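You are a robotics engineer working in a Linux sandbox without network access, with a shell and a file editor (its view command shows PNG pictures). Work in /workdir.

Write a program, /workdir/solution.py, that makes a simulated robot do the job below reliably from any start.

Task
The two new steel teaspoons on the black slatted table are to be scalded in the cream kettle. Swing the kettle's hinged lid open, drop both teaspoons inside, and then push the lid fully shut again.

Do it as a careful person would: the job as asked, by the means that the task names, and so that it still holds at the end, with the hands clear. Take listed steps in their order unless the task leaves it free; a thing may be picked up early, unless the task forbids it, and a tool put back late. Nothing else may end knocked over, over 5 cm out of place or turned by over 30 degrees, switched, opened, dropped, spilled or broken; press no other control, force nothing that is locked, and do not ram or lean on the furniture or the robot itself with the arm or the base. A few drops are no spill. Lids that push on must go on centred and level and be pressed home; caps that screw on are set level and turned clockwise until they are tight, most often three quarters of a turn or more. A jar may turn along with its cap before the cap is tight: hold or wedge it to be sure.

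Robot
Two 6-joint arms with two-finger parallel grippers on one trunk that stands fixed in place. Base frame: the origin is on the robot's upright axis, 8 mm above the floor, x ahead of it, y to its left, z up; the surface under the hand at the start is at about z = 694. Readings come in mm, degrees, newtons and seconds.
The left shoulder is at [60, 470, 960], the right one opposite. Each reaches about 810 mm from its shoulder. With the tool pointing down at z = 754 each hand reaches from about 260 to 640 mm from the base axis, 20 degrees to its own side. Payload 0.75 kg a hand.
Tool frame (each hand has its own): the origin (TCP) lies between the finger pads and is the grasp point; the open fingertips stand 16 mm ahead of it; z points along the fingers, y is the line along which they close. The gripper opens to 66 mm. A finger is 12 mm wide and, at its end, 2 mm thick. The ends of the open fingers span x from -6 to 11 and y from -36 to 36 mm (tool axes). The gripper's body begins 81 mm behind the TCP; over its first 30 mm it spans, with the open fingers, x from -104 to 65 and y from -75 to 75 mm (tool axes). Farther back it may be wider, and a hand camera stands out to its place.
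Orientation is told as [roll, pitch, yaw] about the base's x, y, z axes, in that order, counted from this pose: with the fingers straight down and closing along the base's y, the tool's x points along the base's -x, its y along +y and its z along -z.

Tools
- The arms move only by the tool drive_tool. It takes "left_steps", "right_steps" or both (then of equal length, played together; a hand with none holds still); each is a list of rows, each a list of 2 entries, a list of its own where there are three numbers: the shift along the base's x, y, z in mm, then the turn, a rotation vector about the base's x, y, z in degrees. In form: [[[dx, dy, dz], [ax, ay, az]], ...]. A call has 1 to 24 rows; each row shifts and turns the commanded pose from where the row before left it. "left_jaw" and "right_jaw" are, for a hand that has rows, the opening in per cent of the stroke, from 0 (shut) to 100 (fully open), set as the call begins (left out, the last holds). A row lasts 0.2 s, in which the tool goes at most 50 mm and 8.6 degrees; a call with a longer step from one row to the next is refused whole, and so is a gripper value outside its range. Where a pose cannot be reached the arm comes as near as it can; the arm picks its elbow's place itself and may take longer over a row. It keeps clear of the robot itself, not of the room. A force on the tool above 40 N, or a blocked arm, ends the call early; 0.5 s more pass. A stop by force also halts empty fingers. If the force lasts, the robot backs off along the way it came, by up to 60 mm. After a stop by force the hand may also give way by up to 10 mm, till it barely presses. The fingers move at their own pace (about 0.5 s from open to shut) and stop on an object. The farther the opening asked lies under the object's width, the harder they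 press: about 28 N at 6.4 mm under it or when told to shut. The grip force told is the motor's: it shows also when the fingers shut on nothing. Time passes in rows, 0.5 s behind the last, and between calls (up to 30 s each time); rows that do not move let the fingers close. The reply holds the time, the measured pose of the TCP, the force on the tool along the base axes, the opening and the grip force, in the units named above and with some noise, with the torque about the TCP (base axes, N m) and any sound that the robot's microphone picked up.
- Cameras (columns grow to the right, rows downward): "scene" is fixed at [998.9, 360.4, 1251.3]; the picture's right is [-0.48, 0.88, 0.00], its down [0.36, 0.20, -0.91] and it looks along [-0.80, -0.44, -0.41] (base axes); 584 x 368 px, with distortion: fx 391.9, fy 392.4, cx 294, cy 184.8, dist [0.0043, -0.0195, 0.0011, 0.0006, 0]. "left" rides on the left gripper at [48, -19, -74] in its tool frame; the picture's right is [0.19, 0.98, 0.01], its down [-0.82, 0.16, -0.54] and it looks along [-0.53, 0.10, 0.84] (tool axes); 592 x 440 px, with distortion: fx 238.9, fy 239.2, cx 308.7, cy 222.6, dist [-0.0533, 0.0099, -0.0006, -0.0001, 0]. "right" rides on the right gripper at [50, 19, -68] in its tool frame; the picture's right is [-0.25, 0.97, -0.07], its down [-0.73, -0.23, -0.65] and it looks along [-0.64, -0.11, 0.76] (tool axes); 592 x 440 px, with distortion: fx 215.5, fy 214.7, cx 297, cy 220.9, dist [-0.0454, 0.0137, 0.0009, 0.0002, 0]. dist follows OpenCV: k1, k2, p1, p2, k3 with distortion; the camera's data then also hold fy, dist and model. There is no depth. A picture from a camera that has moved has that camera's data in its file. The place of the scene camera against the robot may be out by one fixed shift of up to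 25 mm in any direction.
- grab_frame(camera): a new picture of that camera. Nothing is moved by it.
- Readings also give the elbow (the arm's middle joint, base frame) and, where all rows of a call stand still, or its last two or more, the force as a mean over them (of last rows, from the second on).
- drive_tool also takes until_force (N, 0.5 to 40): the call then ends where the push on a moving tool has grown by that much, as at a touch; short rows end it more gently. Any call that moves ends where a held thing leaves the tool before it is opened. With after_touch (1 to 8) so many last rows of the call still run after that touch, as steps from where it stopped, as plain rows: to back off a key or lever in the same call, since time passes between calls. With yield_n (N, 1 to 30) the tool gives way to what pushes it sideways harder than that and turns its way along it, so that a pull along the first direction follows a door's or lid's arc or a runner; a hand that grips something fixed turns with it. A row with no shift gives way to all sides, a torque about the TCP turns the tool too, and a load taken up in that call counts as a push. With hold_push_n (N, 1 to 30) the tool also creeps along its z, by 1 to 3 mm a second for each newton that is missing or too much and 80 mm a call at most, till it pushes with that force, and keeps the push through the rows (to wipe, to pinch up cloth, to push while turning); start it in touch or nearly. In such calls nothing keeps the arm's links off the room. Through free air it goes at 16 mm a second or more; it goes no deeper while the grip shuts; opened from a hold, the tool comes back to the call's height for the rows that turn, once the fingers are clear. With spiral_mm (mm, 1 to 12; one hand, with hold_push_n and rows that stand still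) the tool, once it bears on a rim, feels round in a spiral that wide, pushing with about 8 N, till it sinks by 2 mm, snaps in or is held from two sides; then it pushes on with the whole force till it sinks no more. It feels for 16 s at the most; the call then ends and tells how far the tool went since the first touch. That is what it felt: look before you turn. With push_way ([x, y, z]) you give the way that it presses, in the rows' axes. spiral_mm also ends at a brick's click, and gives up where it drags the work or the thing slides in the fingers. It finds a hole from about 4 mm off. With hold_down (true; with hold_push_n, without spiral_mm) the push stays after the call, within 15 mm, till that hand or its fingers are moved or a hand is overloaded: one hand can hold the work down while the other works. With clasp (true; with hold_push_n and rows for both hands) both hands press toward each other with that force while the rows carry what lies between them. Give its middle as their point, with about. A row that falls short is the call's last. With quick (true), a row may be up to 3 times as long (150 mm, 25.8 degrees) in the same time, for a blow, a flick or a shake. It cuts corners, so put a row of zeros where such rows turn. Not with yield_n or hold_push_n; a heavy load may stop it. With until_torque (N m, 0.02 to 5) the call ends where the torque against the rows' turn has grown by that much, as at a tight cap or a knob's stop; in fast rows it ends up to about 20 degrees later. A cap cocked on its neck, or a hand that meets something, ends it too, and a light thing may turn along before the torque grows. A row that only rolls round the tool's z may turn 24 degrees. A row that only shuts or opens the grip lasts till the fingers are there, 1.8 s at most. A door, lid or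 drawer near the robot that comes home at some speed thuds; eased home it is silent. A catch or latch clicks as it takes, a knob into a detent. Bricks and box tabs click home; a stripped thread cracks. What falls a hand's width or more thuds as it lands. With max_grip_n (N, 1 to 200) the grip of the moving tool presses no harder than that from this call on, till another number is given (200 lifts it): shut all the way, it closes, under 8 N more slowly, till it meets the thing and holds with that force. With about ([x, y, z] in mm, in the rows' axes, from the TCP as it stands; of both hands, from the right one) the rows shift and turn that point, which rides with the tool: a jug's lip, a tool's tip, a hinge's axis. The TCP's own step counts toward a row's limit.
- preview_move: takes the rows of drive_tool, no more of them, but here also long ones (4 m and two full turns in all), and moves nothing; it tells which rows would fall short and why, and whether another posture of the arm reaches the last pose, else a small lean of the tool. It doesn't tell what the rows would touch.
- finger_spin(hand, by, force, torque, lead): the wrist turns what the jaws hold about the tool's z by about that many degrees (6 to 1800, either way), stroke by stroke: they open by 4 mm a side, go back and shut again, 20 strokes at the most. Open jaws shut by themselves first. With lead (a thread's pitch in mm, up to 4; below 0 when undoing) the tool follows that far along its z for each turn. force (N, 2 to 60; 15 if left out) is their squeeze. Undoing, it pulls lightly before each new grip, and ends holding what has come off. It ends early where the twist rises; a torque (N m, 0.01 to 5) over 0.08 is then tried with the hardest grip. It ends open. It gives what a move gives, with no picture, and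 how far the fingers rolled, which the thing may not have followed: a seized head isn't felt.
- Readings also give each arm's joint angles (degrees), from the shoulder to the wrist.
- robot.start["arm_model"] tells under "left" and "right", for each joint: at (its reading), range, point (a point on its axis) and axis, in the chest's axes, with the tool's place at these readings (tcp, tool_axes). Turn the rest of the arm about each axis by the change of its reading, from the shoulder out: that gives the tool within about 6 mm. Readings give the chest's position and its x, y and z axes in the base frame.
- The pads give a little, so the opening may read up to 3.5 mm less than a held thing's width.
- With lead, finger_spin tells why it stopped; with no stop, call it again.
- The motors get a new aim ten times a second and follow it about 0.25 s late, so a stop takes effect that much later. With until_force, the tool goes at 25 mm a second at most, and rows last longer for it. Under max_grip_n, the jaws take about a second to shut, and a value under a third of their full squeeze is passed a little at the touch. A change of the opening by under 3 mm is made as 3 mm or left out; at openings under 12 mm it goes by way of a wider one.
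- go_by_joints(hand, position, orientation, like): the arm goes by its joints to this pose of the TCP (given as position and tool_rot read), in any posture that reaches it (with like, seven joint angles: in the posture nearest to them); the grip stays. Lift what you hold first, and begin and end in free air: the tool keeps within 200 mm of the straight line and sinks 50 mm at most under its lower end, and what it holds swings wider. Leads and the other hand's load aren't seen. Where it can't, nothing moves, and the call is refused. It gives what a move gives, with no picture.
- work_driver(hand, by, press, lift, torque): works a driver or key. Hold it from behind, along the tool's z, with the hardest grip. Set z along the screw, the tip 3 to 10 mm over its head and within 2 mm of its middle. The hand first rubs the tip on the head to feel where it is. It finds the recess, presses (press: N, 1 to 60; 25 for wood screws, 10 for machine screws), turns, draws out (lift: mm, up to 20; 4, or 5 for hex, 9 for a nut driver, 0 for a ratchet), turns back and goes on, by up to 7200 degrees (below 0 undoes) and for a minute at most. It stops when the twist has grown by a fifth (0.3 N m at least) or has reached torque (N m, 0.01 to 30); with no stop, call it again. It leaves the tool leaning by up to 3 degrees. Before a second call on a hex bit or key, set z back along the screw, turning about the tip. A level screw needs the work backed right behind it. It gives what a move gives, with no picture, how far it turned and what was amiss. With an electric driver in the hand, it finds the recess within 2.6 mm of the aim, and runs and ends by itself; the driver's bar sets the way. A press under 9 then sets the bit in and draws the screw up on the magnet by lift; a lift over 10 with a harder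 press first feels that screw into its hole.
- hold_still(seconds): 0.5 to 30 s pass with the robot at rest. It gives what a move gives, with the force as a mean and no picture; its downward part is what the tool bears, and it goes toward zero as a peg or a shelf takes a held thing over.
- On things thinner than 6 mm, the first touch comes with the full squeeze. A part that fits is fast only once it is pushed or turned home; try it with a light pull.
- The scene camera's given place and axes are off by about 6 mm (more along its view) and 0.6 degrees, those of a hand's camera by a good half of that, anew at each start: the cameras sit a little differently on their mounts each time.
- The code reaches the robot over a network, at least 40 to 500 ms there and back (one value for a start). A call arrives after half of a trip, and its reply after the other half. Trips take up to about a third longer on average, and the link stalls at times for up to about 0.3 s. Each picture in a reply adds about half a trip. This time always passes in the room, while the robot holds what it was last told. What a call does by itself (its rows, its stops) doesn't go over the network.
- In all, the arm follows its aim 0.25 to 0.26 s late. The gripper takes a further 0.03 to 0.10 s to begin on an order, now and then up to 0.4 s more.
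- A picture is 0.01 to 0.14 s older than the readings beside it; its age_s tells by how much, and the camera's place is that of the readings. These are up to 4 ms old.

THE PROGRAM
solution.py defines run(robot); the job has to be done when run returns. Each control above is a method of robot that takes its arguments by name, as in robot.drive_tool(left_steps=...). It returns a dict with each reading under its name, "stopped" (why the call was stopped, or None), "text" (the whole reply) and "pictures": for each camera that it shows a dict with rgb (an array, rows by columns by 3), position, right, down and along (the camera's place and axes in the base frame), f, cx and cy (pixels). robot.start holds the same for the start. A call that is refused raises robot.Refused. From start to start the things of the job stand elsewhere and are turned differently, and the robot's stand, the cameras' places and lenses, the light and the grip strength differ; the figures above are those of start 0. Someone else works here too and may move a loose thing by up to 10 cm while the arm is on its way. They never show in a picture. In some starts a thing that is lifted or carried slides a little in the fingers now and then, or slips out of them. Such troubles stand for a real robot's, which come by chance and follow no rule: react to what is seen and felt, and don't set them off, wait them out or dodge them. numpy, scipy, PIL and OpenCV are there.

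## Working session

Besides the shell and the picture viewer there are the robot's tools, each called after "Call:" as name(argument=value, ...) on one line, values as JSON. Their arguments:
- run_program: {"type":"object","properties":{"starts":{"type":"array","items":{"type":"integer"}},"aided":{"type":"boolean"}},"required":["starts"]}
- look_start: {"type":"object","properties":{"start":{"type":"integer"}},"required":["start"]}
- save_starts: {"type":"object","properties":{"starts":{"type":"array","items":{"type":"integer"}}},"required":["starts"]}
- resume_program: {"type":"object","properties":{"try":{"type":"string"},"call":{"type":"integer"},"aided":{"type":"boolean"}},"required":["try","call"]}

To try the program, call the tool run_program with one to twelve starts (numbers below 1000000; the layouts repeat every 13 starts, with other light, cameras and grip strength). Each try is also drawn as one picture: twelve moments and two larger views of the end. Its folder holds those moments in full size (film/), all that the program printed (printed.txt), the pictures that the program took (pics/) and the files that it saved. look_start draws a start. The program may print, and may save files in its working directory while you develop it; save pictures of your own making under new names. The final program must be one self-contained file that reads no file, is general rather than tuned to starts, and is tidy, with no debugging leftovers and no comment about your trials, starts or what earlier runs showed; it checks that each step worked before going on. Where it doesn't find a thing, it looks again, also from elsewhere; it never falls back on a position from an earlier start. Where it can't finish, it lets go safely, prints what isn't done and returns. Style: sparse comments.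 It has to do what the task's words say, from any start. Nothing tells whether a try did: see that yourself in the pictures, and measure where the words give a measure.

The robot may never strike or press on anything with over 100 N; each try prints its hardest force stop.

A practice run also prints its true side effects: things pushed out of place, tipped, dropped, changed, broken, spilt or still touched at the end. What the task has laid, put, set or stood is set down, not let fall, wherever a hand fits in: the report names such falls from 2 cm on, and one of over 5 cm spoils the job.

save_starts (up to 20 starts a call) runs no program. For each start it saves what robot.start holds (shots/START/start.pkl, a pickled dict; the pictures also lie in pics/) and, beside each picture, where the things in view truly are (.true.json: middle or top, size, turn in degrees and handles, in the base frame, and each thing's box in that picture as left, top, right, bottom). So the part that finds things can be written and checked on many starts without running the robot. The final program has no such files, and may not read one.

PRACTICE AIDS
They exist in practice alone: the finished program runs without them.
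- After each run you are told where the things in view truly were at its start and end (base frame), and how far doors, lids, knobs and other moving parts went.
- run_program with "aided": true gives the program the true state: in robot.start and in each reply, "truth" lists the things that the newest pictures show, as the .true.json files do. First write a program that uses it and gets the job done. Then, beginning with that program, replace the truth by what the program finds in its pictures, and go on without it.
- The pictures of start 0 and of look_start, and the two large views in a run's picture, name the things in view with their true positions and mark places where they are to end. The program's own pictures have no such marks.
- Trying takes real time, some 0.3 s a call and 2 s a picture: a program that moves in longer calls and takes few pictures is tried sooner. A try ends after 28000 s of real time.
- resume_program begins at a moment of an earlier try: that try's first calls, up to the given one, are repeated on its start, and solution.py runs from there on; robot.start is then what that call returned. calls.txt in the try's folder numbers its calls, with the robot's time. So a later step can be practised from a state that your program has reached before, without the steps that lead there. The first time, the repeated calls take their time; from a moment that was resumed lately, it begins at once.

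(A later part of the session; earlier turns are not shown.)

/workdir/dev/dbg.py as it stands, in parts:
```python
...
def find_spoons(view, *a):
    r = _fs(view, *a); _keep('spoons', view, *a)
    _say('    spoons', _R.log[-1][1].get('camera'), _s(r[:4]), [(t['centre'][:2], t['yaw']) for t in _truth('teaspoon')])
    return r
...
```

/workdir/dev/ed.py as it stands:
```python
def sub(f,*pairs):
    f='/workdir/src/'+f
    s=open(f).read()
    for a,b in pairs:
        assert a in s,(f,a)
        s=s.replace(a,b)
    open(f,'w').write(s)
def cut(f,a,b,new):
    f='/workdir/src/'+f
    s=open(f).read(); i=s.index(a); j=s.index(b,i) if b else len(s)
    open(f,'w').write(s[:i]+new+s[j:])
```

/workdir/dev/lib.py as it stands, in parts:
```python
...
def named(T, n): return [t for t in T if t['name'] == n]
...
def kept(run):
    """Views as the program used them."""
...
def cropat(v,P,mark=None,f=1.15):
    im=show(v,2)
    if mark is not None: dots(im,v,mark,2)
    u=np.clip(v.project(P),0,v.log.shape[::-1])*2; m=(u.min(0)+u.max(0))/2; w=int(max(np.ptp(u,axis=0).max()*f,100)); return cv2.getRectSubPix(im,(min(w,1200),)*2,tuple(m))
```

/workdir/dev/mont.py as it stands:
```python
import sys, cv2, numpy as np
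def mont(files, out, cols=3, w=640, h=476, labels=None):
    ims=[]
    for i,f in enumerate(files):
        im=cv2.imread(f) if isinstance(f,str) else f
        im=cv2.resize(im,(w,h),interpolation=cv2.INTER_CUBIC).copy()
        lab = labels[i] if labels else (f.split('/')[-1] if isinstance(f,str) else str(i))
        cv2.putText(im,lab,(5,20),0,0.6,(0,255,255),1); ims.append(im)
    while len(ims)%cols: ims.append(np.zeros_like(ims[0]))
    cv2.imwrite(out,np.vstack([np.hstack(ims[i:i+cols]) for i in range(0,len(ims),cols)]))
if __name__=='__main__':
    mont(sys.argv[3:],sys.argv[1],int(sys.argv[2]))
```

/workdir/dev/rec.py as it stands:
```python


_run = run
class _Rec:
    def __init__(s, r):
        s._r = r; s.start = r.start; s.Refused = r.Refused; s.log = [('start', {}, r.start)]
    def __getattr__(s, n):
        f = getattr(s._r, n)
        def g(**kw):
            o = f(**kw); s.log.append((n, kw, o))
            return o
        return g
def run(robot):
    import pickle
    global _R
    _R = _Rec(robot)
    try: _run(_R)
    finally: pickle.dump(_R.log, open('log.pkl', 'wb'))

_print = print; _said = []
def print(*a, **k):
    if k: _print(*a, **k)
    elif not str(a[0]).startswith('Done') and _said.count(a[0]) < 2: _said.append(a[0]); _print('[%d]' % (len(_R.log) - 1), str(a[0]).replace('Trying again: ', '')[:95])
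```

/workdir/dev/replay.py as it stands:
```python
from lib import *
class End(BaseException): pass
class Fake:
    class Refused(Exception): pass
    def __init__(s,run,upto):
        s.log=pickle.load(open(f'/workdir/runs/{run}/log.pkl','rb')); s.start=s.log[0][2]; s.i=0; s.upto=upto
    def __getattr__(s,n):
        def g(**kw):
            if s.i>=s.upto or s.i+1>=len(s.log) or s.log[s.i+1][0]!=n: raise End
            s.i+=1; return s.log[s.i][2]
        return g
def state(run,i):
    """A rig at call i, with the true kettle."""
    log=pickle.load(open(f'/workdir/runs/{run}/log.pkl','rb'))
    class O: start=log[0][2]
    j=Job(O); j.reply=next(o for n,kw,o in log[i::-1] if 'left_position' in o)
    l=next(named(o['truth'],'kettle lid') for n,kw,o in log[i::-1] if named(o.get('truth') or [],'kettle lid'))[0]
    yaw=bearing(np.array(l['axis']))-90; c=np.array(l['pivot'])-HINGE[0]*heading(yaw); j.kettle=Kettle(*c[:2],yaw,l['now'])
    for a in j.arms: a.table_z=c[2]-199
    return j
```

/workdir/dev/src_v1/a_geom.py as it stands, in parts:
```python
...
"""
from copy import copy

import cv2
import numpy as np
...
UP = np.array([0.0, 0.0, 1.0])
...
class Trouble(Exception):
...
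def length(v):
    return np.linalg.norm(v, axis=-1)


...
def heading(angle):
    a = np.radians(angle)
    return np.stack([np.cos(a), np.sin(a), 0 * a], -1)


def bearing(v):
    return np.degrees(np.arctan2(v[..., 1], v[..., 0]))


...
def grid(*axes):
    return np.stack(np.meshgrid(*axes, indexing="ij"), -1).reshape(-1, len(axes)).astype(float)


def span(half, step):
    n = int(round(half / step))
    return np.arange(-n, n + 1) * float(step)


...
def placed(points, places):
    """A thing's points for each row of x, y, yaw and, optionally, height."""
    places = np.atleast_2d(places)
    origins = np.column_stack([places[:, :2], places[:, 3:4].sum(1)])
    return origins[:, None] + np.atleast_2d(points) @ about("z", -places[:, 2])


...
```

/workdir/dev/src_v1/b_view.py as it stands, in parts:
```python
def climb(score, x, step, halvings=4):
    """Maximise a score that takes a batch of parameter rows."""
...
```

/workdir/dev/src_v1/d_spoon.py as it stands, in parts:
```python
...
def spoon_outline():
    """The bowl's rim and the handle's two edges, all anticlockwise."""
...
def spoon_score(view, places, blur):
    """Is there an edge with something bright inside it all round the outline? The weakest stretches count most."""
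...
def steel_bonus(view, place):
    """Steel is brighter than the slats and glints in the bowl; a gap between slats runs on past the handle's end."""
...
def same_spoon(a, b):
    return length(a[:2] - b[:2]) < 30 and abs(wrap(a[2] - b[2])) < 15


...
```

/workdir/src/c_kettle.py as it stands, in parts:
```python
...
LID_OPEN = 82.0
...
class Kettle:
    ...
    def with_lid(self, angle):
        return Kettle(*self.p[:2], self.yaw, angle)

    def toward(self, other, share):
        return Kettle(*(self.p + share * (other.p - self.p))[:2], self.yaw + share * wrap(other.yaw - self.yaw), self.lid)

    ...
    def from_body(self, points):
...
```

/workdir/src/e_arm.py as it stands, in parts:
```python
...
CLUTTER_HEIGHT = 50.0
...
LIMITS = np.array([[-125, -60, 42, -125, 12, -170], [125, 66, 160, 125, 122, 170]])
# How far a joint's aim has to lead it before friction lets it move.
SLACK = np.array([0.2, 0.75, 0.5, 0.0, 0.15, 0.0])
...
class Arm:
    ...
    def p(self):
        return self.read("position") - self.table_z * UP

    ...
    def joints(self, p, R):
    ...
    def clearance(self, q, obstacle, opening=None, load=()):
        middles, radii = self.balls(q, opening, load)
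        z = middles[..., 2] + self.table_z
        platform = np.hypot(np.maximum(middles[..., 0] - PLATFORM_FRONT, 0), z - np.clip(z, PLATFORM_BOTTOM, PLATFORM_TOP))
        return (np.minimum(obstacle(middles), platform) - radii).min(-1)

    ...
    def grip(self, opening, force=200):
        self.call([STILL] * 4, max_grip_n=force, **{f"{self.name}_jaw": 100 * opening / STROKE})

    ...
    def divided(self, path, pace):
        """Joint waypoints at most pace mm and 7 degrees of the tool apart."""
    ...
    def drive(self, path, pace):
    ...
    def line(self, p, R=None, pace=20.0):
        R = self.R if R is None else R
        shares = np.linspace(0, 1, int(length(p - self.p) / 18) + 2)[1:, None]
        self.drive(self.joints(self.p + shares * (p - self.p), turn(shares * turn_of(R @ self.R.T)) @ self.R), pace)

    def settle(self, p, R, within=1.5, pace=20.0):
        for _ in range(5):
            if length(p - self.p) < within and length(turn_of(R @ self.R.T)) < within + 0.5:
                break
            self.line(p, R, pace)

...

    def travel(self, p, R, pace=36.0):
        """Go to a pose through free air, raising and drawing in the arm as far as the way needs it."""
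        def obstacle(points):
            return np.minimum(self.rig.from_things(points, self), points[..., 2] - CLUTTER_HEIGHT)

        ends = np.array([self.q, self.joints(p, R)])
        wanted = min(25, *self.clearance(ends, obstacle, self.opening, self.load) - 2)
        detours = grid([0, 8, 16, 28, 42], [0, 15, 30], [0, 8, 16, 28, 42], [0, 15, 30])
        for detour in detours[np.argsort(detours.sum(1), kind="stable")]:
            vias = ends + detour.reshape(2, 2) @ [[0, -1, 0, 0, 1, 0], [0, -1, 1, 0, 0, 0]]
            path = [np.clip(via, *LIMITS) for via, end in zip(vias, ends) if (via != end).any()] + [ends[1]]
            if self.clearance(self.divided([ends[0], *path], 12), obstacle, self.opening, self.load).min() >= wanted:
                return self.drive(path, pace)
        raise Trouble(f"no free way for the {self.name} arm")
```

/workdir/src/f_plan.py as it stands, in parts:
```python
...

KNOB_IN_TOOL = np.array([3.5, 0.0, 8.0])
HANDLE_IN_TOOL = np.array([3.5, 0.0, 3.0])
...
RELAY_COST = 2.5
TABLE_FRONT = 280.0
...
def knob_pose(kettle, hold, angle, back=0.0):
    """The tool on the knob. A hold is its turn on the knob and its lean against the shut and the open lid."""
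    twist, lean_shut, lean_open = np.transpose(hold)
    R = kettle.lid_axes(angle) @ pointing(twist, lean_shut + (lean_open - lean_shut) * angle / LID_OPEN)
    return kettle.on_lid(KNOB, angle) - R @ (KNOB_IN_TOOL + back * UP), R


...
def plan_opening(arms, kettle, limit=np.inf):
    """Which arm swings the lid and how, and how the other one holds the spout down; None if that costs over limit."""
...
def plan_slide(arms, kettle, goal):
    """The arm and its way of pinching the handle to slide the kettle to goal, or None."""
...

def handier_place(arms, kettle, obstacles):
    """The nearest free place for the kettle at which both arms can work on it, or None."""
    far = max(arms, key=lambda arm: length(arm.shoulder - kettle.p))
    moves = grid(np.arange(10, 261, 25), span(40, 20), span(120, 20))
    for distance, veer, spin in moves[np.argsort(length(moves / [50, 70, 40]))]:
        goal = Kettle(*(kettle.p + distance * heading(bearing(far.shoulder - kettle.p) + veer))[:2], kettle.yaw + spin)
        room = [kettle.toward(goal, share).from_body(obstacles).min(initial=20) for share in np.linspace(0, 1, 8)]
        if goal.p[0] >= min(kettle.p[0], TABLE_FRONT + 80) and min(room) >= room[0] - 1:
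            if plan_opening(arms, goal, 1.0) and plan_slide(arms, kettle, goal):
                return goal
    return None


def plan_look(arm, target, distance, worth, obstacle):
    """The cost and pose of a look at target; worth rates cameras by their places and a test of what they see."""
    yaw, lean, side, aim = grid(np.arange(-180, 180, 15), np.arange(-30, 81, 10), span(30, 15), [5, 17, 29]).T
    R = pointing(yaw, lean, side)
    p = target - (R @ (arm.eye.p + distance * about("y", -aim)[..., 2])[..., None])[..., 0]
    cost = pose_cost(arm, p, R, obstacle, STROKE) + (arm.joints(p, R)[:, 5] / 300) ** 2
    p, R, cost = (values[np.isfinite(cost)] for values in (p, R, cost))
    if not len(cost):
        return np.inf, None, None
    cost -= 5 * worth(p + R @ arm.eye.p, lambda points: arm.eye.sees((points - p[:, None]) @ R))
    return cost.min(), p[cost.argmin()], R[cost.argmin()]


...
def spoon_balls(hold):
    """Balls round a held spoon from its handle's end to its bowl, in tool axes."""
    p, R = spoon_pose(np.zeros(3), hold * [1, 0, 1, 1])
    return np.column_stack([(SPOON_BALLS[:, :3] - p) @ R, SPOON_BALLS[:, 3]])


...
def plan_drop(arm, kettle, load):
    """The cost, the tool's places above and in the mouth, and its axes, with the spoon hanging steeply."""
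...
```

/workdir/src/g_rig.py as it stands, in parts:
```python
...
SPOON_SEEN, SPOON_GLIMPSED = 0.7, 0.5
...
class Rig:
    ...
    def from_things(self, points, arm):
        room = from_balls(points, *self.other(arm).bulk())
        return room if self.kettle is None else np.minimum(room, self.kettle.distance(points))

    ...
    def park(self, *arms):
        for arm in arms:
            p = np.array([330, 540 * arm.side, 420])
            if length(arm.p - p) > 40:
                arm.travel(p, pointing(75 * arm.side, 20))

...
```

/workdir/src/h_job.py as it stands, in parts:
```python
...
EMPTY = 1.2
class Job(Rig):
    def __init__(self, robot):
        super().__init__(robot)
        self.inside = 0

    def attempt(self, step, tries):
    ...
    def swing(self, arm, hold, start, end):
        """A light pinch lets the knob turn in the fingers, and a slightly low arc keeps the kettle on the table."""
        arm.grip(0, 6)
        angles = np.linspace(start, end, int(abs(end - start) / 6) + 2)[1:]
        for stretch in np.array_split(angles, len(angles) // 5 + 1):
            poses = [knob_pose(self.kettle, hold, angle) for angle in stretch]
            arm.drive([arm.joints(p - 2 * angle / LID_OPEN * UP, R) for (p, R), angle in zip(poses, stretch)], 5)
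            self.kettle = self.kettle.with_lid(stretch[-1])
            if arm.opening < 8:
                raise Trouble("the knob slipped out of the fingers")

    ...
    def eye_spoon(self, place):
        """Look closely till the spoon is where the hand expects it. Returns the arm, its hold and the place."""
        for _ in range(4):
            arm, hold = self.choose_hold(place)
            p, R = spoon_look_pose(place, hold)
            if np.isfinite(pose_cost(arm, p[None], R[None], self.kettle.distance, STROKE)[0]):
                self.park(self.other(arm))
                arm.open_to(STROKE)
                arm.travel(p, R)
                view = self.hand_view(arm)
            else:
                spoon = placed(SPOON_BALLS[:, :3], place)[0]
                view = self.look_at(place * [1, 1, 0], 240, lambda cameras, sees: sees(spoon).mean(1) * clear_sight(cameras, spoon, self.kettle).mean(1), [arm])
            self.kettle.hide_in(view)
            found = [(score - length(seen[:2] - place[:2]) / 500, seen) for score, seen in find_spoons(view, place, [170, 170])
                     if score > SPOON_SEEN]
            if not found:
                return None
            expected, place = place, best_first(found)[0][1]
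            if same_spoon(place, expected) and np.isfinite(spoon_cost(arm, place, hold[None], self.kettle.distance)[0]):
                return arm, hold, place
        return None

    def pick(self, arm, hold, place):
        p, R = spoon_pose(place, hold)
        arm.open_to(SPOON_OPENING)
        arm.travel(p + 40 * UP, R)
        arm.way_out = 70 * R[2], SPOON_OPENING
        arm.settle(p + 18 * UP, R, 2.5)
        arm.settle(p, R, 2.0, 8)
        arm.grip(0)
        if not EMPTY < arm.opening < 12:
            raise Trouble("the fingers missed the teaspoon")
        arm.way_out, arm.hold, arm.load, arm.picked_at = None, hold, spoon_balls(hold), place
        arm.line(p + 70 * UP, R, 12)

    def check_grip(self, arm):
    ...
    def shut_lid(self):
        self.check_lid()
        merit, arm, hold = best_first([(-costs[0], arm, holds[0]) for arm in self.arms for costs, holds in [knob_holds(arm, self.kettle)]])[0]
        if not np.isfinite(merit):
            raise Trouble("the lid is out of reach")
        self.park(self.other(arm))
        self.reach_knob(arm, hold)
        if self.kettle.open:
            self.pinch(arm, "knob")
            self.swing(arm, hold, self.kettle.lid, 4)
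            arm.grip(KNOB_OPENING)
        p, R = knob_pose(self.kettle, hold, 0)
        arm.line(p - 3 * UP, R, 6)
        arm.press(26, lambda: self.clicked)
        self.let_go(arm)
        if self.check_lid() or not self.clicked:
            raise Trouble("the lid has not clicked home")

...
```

View /workdir/dev/m1.png

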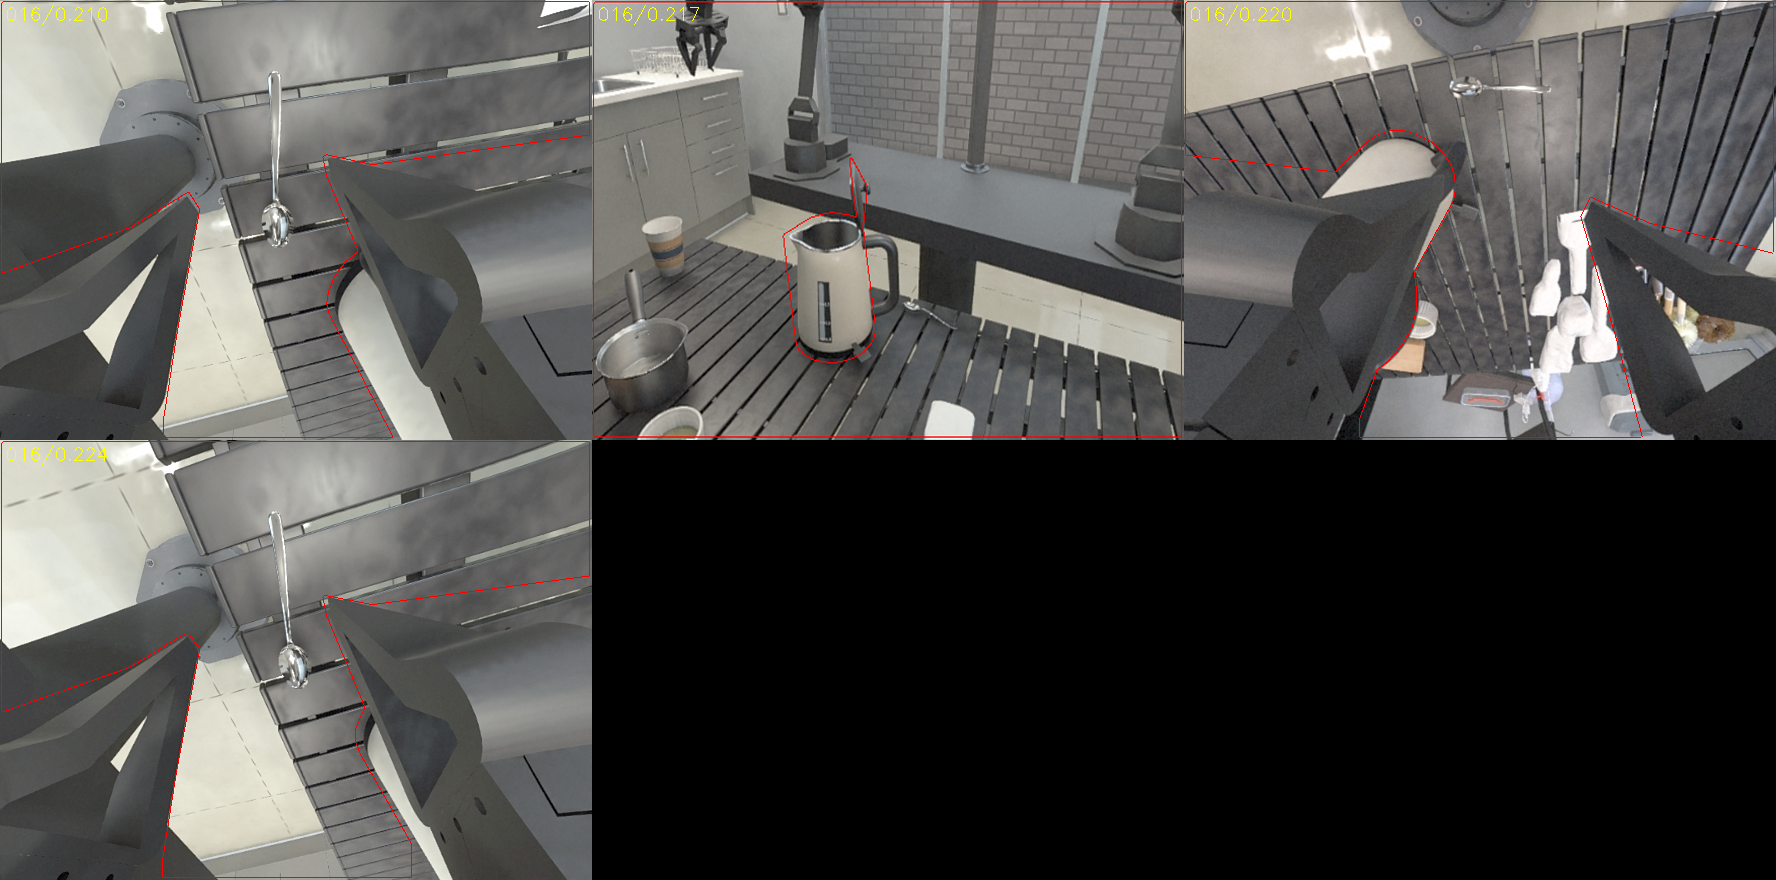

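```bash
cd /workdir/dev && cat > t38.py <<'EOF'
from lib import *
ims=[];L=[]
for a in sys.argv[2:]:
    run,ids=a.split(':'); ids=list(map(int,ids.split(',')))
    for v in kept(run):
        if v.i in ids and v.kind=='spoons':
            s,pl=find_spoons(v,*v.args)[0]; P=placed(np.vstack(spoon_outline()),pl)[0]
            pl4,sc=climb(lambda rows: spoon_score(v, rows, 0.6) - (rows[:, 3] / 25) ** 2, np.r_[pl, 0], 1.0, 3)
            print(v.name,round(s,2),pl4,round(sc,2),round(steel_bonus(v,pl),2),[(t['centre'],t.get('tilt')) for t in named(v.truth,'teaspoon')])
            ims.append(cropat(v,P,placed(np.vstack(spoon_outline()),pl4)[0])); L.append(v.name)
mont(ims,'m1.png',int(sys.argv[1]),450,450,L)
EOF
python t38.py 3 016_start0:151,210,224
```

```text
016/0.151 0.88 [308.7   84.02 -89.    -0.25] 0.53 0.36 [([443.0, 127.0, 701.0], 13), ([309.0, 82.0, 701.0], 0)]
016/0.210 0.61 [305.7   81.77 -95.    -1.75] 0.32 0.29 [([305.0, 74.0, 701.0], 18)]
016/0.224 0.64 [305.81  81.36 -94.5   -1.  ] 0.35 0.29 [([305.0, 74.0, 701.0], 18)]
```

View /workdir/dev/m1.png

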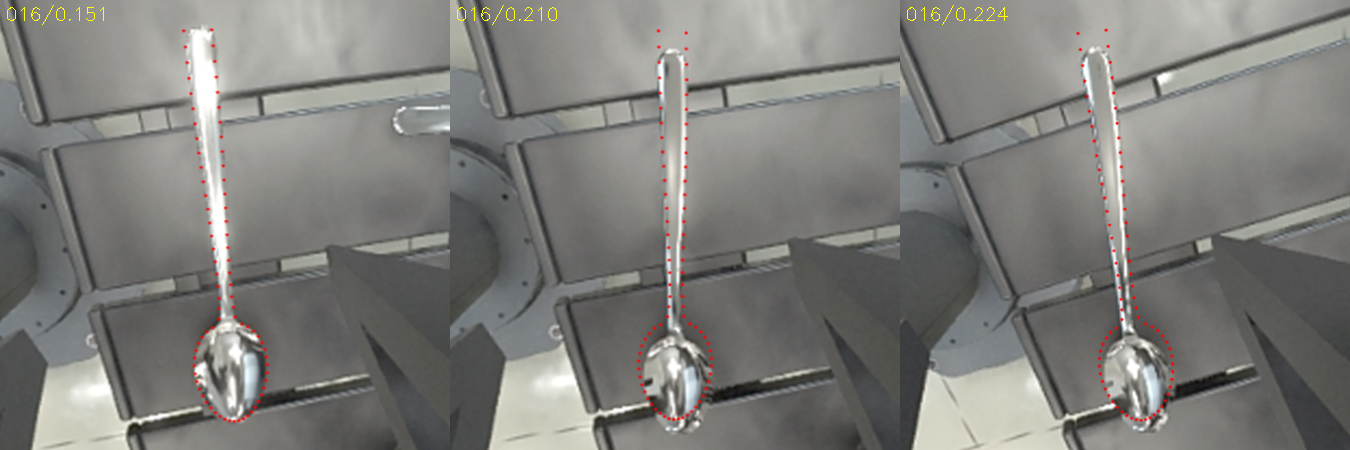

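```bash
cd /workdir/dev && cat > e.py <<'EOF'
from ed import *
cut('e_arm.py','    def travel',None,'''    def travel(self, p, R, pace=36.0):
        """Go to a pose through free air, raising, drawing in and swinging the arm as far as the way needs it."""
        def obstacle(points):
            return np.minimum(self.rig.from_things(points, self), points[..., 2] - CLUTTER_HEIGHT)

        def room(*path):
            return self.clearance(self.divided(path, 15), obstacle, self.opening, self.load).min()

        start, end = self.q, self.joints(p, R)
        detours = DETOURS[np.argsort(length(DETOURS))]
        for wanted in min(25, room(start) - 2, room(end) - 2) - np.array([0, 10, 25]):
            if room(start, end) >= wanted:
                return self.drive([end], pace)
            outs, ins = ([via for via in np.clip(q + detours, *LIMITS) if room(q, via) >= wanted] for q in (start, end))
            for vias in sorted(product(outs, ins), key=lambda vias: length(vias[0] - start) + length(vias[1] - end))[:1500]:
                if room(*vias) >= wanted:
                    return self.drive([*vias, end], pace)
        raise Trouble(f"no free way for the {self.name} arm")
''')
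sub('e_arm.py',('# How far a joint','''DETOURS = grid([0, -25, 25], [0, -8, -16, -30, -48], [0, 12, 30], [0], [0, 25], [0])
# How far a joint'''))
sub('a_geom.py',('from copy import copy\n','from copy import copy\nfrom itertools import product\n'))
sub('f_plan.py',('KNOB_IN_TOOL = np.array([3.5, 0.0, 8.0])','KNOB_IN_TOOL = np.array([3.5, 0.0, 5.0])'))
sub('h_job.py',('''            arm.drive([arm.joints(p - 2 * angle / LID_OPEN * UP, R) for (p, R), angle in zip(poses, stretch)], 5)''',
'''            arm.drive([arm.joints(p - 3 * UP, R) for p, R in poses], 5)'''),('arm.grip(0, 6)','arm.grip(0, 8)'),
('''        p, R = knob_pose(self.kettle, hold, 0)
        arm.line(p - 3 * UP, R, 6)
''','''        arm.line(*knob_pose(self.kettle, hold, 0), 6)
'''),
('if score > SPOON_SEEN]','if score > (SPOON_GLIMPSED if same_spoon(seen, place) and self.inside < 2 else SPOON_SEEN)]'),
('''        arm.settle(p, R, 2.0, 8)
        arm.grip(0)
        if not EMPTY < arm.opening < 12:
''','''        arm.settle(p, R, 2.0, 8)
        if self.misses % 2:
            arm.line(p - 5 * UP, R, 3)
        arm.grip(0)
        if not EMPTY < arm.opening < 12:
            self.misses += 1
'''),('self.inside = 0\n','self.inside = self.misses = 0\n'))
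cut('f_plan.py','def handier_place','def plan_look','''def handier_place(arms, kettle, obstacles):
    """The nearest free place at which both arms can open the kettle and, if possible, the far one can fill it; or None."""
    far, fallback = max(arms, key=lambda arm: length(arm.shoulder - kettle.p)), None
    moves = grid(np.arange(10, 261, 25), span(40, 20), span(140, 20))
    for distance, veer, spin in moves[np.argsort(length(moves / [50, 70, 40]))]:
        goal = Kettle(*(kettle.p + distance * heading(bearing(far.shoulder - kettle.p) + veer))[:2], kettle.yaw + spin)
        room = [kettle.toward(goal, share).from_body(obstacles).min(initial=20) for share in np.linspace(0, 1, 10)]
        if goal.p[0] < min(kettle.p[0], TABLE_FRONT + 80) or min(room) < room[0] - 1:
            continue
        fills = plan_drop(far, goal.with_lid(LID_OPEN), spoon_balls(np.zeros(4)))[0] < 0.8 * RELAY_COST
        if (fills or not fallback) and plan_opening(arms, goal, 1.0) and plan_slide(arms, kettle, goal):
            if fills:
                return goal
            fallback = goal
    return fallback


''')
EOF
python e.py; python t30.py | tr -s ' ' | tr -d "(),'" | grep shift; cat > t36.py <<'EOF'
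from replay import *
import time
np.set_printoptions(precision=0)
Arm.drive=lambda a,path,pace: print(np.array(path))
for run,i,h in (('016_start2',146,1),('016_start10',114,0)):
    j=state(run,i); t=time.time(); j.park(j.arms[h]); print(time.time()-t)
EOF
python t36.py
```

```text
0 0 3 l [165. 60. -40.] [ 3.2 -1.2 -9.4] shift [-19.7 29. ] -40.0 1 l [ 30. -50. 0.] [ 4.9 0.9 -8.7] 6
1 0 3 l [ 75. -50. -50.] [ 5.9 4.9 -6.4] shift [-4.3 9. ] -40.0 0.8 r [ 30. -10. 50.] [ 7.2 -2.6 -6.4] 5
2 0 None shift [-42.9 73.4] -100.0 1 r [ 30. -10. 60.] [ 8.1 -3.  -5. ] 12
4 0 None shift [-43.7 72.9] -120.0 1 r [30. 0. 60.] [ 8.5 -1.5 -5. ] 35
10 0 None shift [-55.3 95.1] 0.0 0.8 l [ 15. -50. 0.] [ 3.4 -0.6 -9.4] 22
11 0 None shift [-26.9 53.6] 40.0 0.6 r [165. 20. -40.] [ 4.3 7.5 -5. ] 6
0 60 None shift [-37.  47.3] -40.0 1 l [ 30. -50. -10.] [ 4.9 0.9 -8.7] 12
1 60 None shift [-32.9 12. ] -40.0 1 r [ 30. -10. 60.] [ 6.6 -3.8 -6.4] 19
2 60 None shift [-108.6 80.2] -100.0 1 r [ 30. -10. 60.] [ 8.1 -3.  -5. ] 17
4 60 None shift [-109.6 78.8] -120.0 1 r [30. 0. 60.] [ 8.5 -1.5 -5. ] 30
6 60 3 r [-75. -40. -70.] [ 6.6 -5.6 -5. ] shift [-5.4 8.4] -40.0 0.6 r [-45. -20. -30.] [ 8.1 -3.  -5. ] 2
8 60 None shift [-6.9 7.2] 20.0 1 r [-30. -50. -10.] [ 6.6 5.6 -5. ] 0
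10 60 None shift [-75.2 112.1] 0.0 1 l [ 30. -50. 0.] [ 4.9 0.9 -8.7] 25
11 60 None shift [-30.3 51.8] 60.0 0.6 r [ 0. -10. 10.] [ 6.6 5.6 -5. ] 5
[[  3.  46.  68.  91. 110. 133.]
 [ -1. -19. 100. -19.  93.  72.]
 [ -1. -19. 100. -19.  93.  72.]]
0.30243921279907227
[[-78.  41.  55.  76.  56. -93.]
 [  1. -20. 103.  19.  91. -73.]
 [  1. -20. 103.  19.  91. -73.]]
0.3422403335571289
```

```bash
cd /workdir; ls; ls dev; wc -l src/*.py; cat dev/mk.sh
```

```text
__pycache__
dev
pics
runs
shots
solution.py
src
start0
arm0.py
base.py
dbg.py
dbg2.py
e.py
ed.py
f.sh
lib.py
m1.png
m2.png
mk.sh
mont.py
o17.txt
ov.py
ov_left_0.png
ov_left_12.png
ov_left_18.png
ov_left_6.png
ov_right_0.png
ov_right_12.png
ov_right_18.png
ov_right_6.png
ov_scene_0.png
ov_scene_12.png
ov_scene_18.png
ov_scene_6.png
rec.py
replay.py
slat0.py
sp.pkl
src_v1
t1.py
t10.py
t11.py
t12.py
t13.py
t14.py
t15.py
t16.py
t17.py
t18.py
t19.py
t2.py
t20.py
t21.py
t22.py
t23.py
t24.py
t25.py
t26.py
t27.py
t28.py
t29.py
t3.py
t30.py
t31.py
t32.py
t33.py
t34.py
t35.py
t36.py
t37.py
t38.py
t4.py
t5.py
t6.py
t7.py
t8.py
t9.py
tr.sh
v1.py
views5.pkl
vis0.py
x0.py
x1.py
x2.py
x3.py
x4.py
  100 src/a_geom.py
  206 src/b_view.py
  132 src/c_kettle.py
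  111 src/d_spoon.py
  191 src/e_arm.py
  218 src/f_plan.py
  198 src/g_rig.py
  286 src/h_job.py
 1442 total
#!/bin/bash
cd /workdir; cat src/*.py "$@" dev/rec.py > solution.py; python -m py_compile solution.py
```

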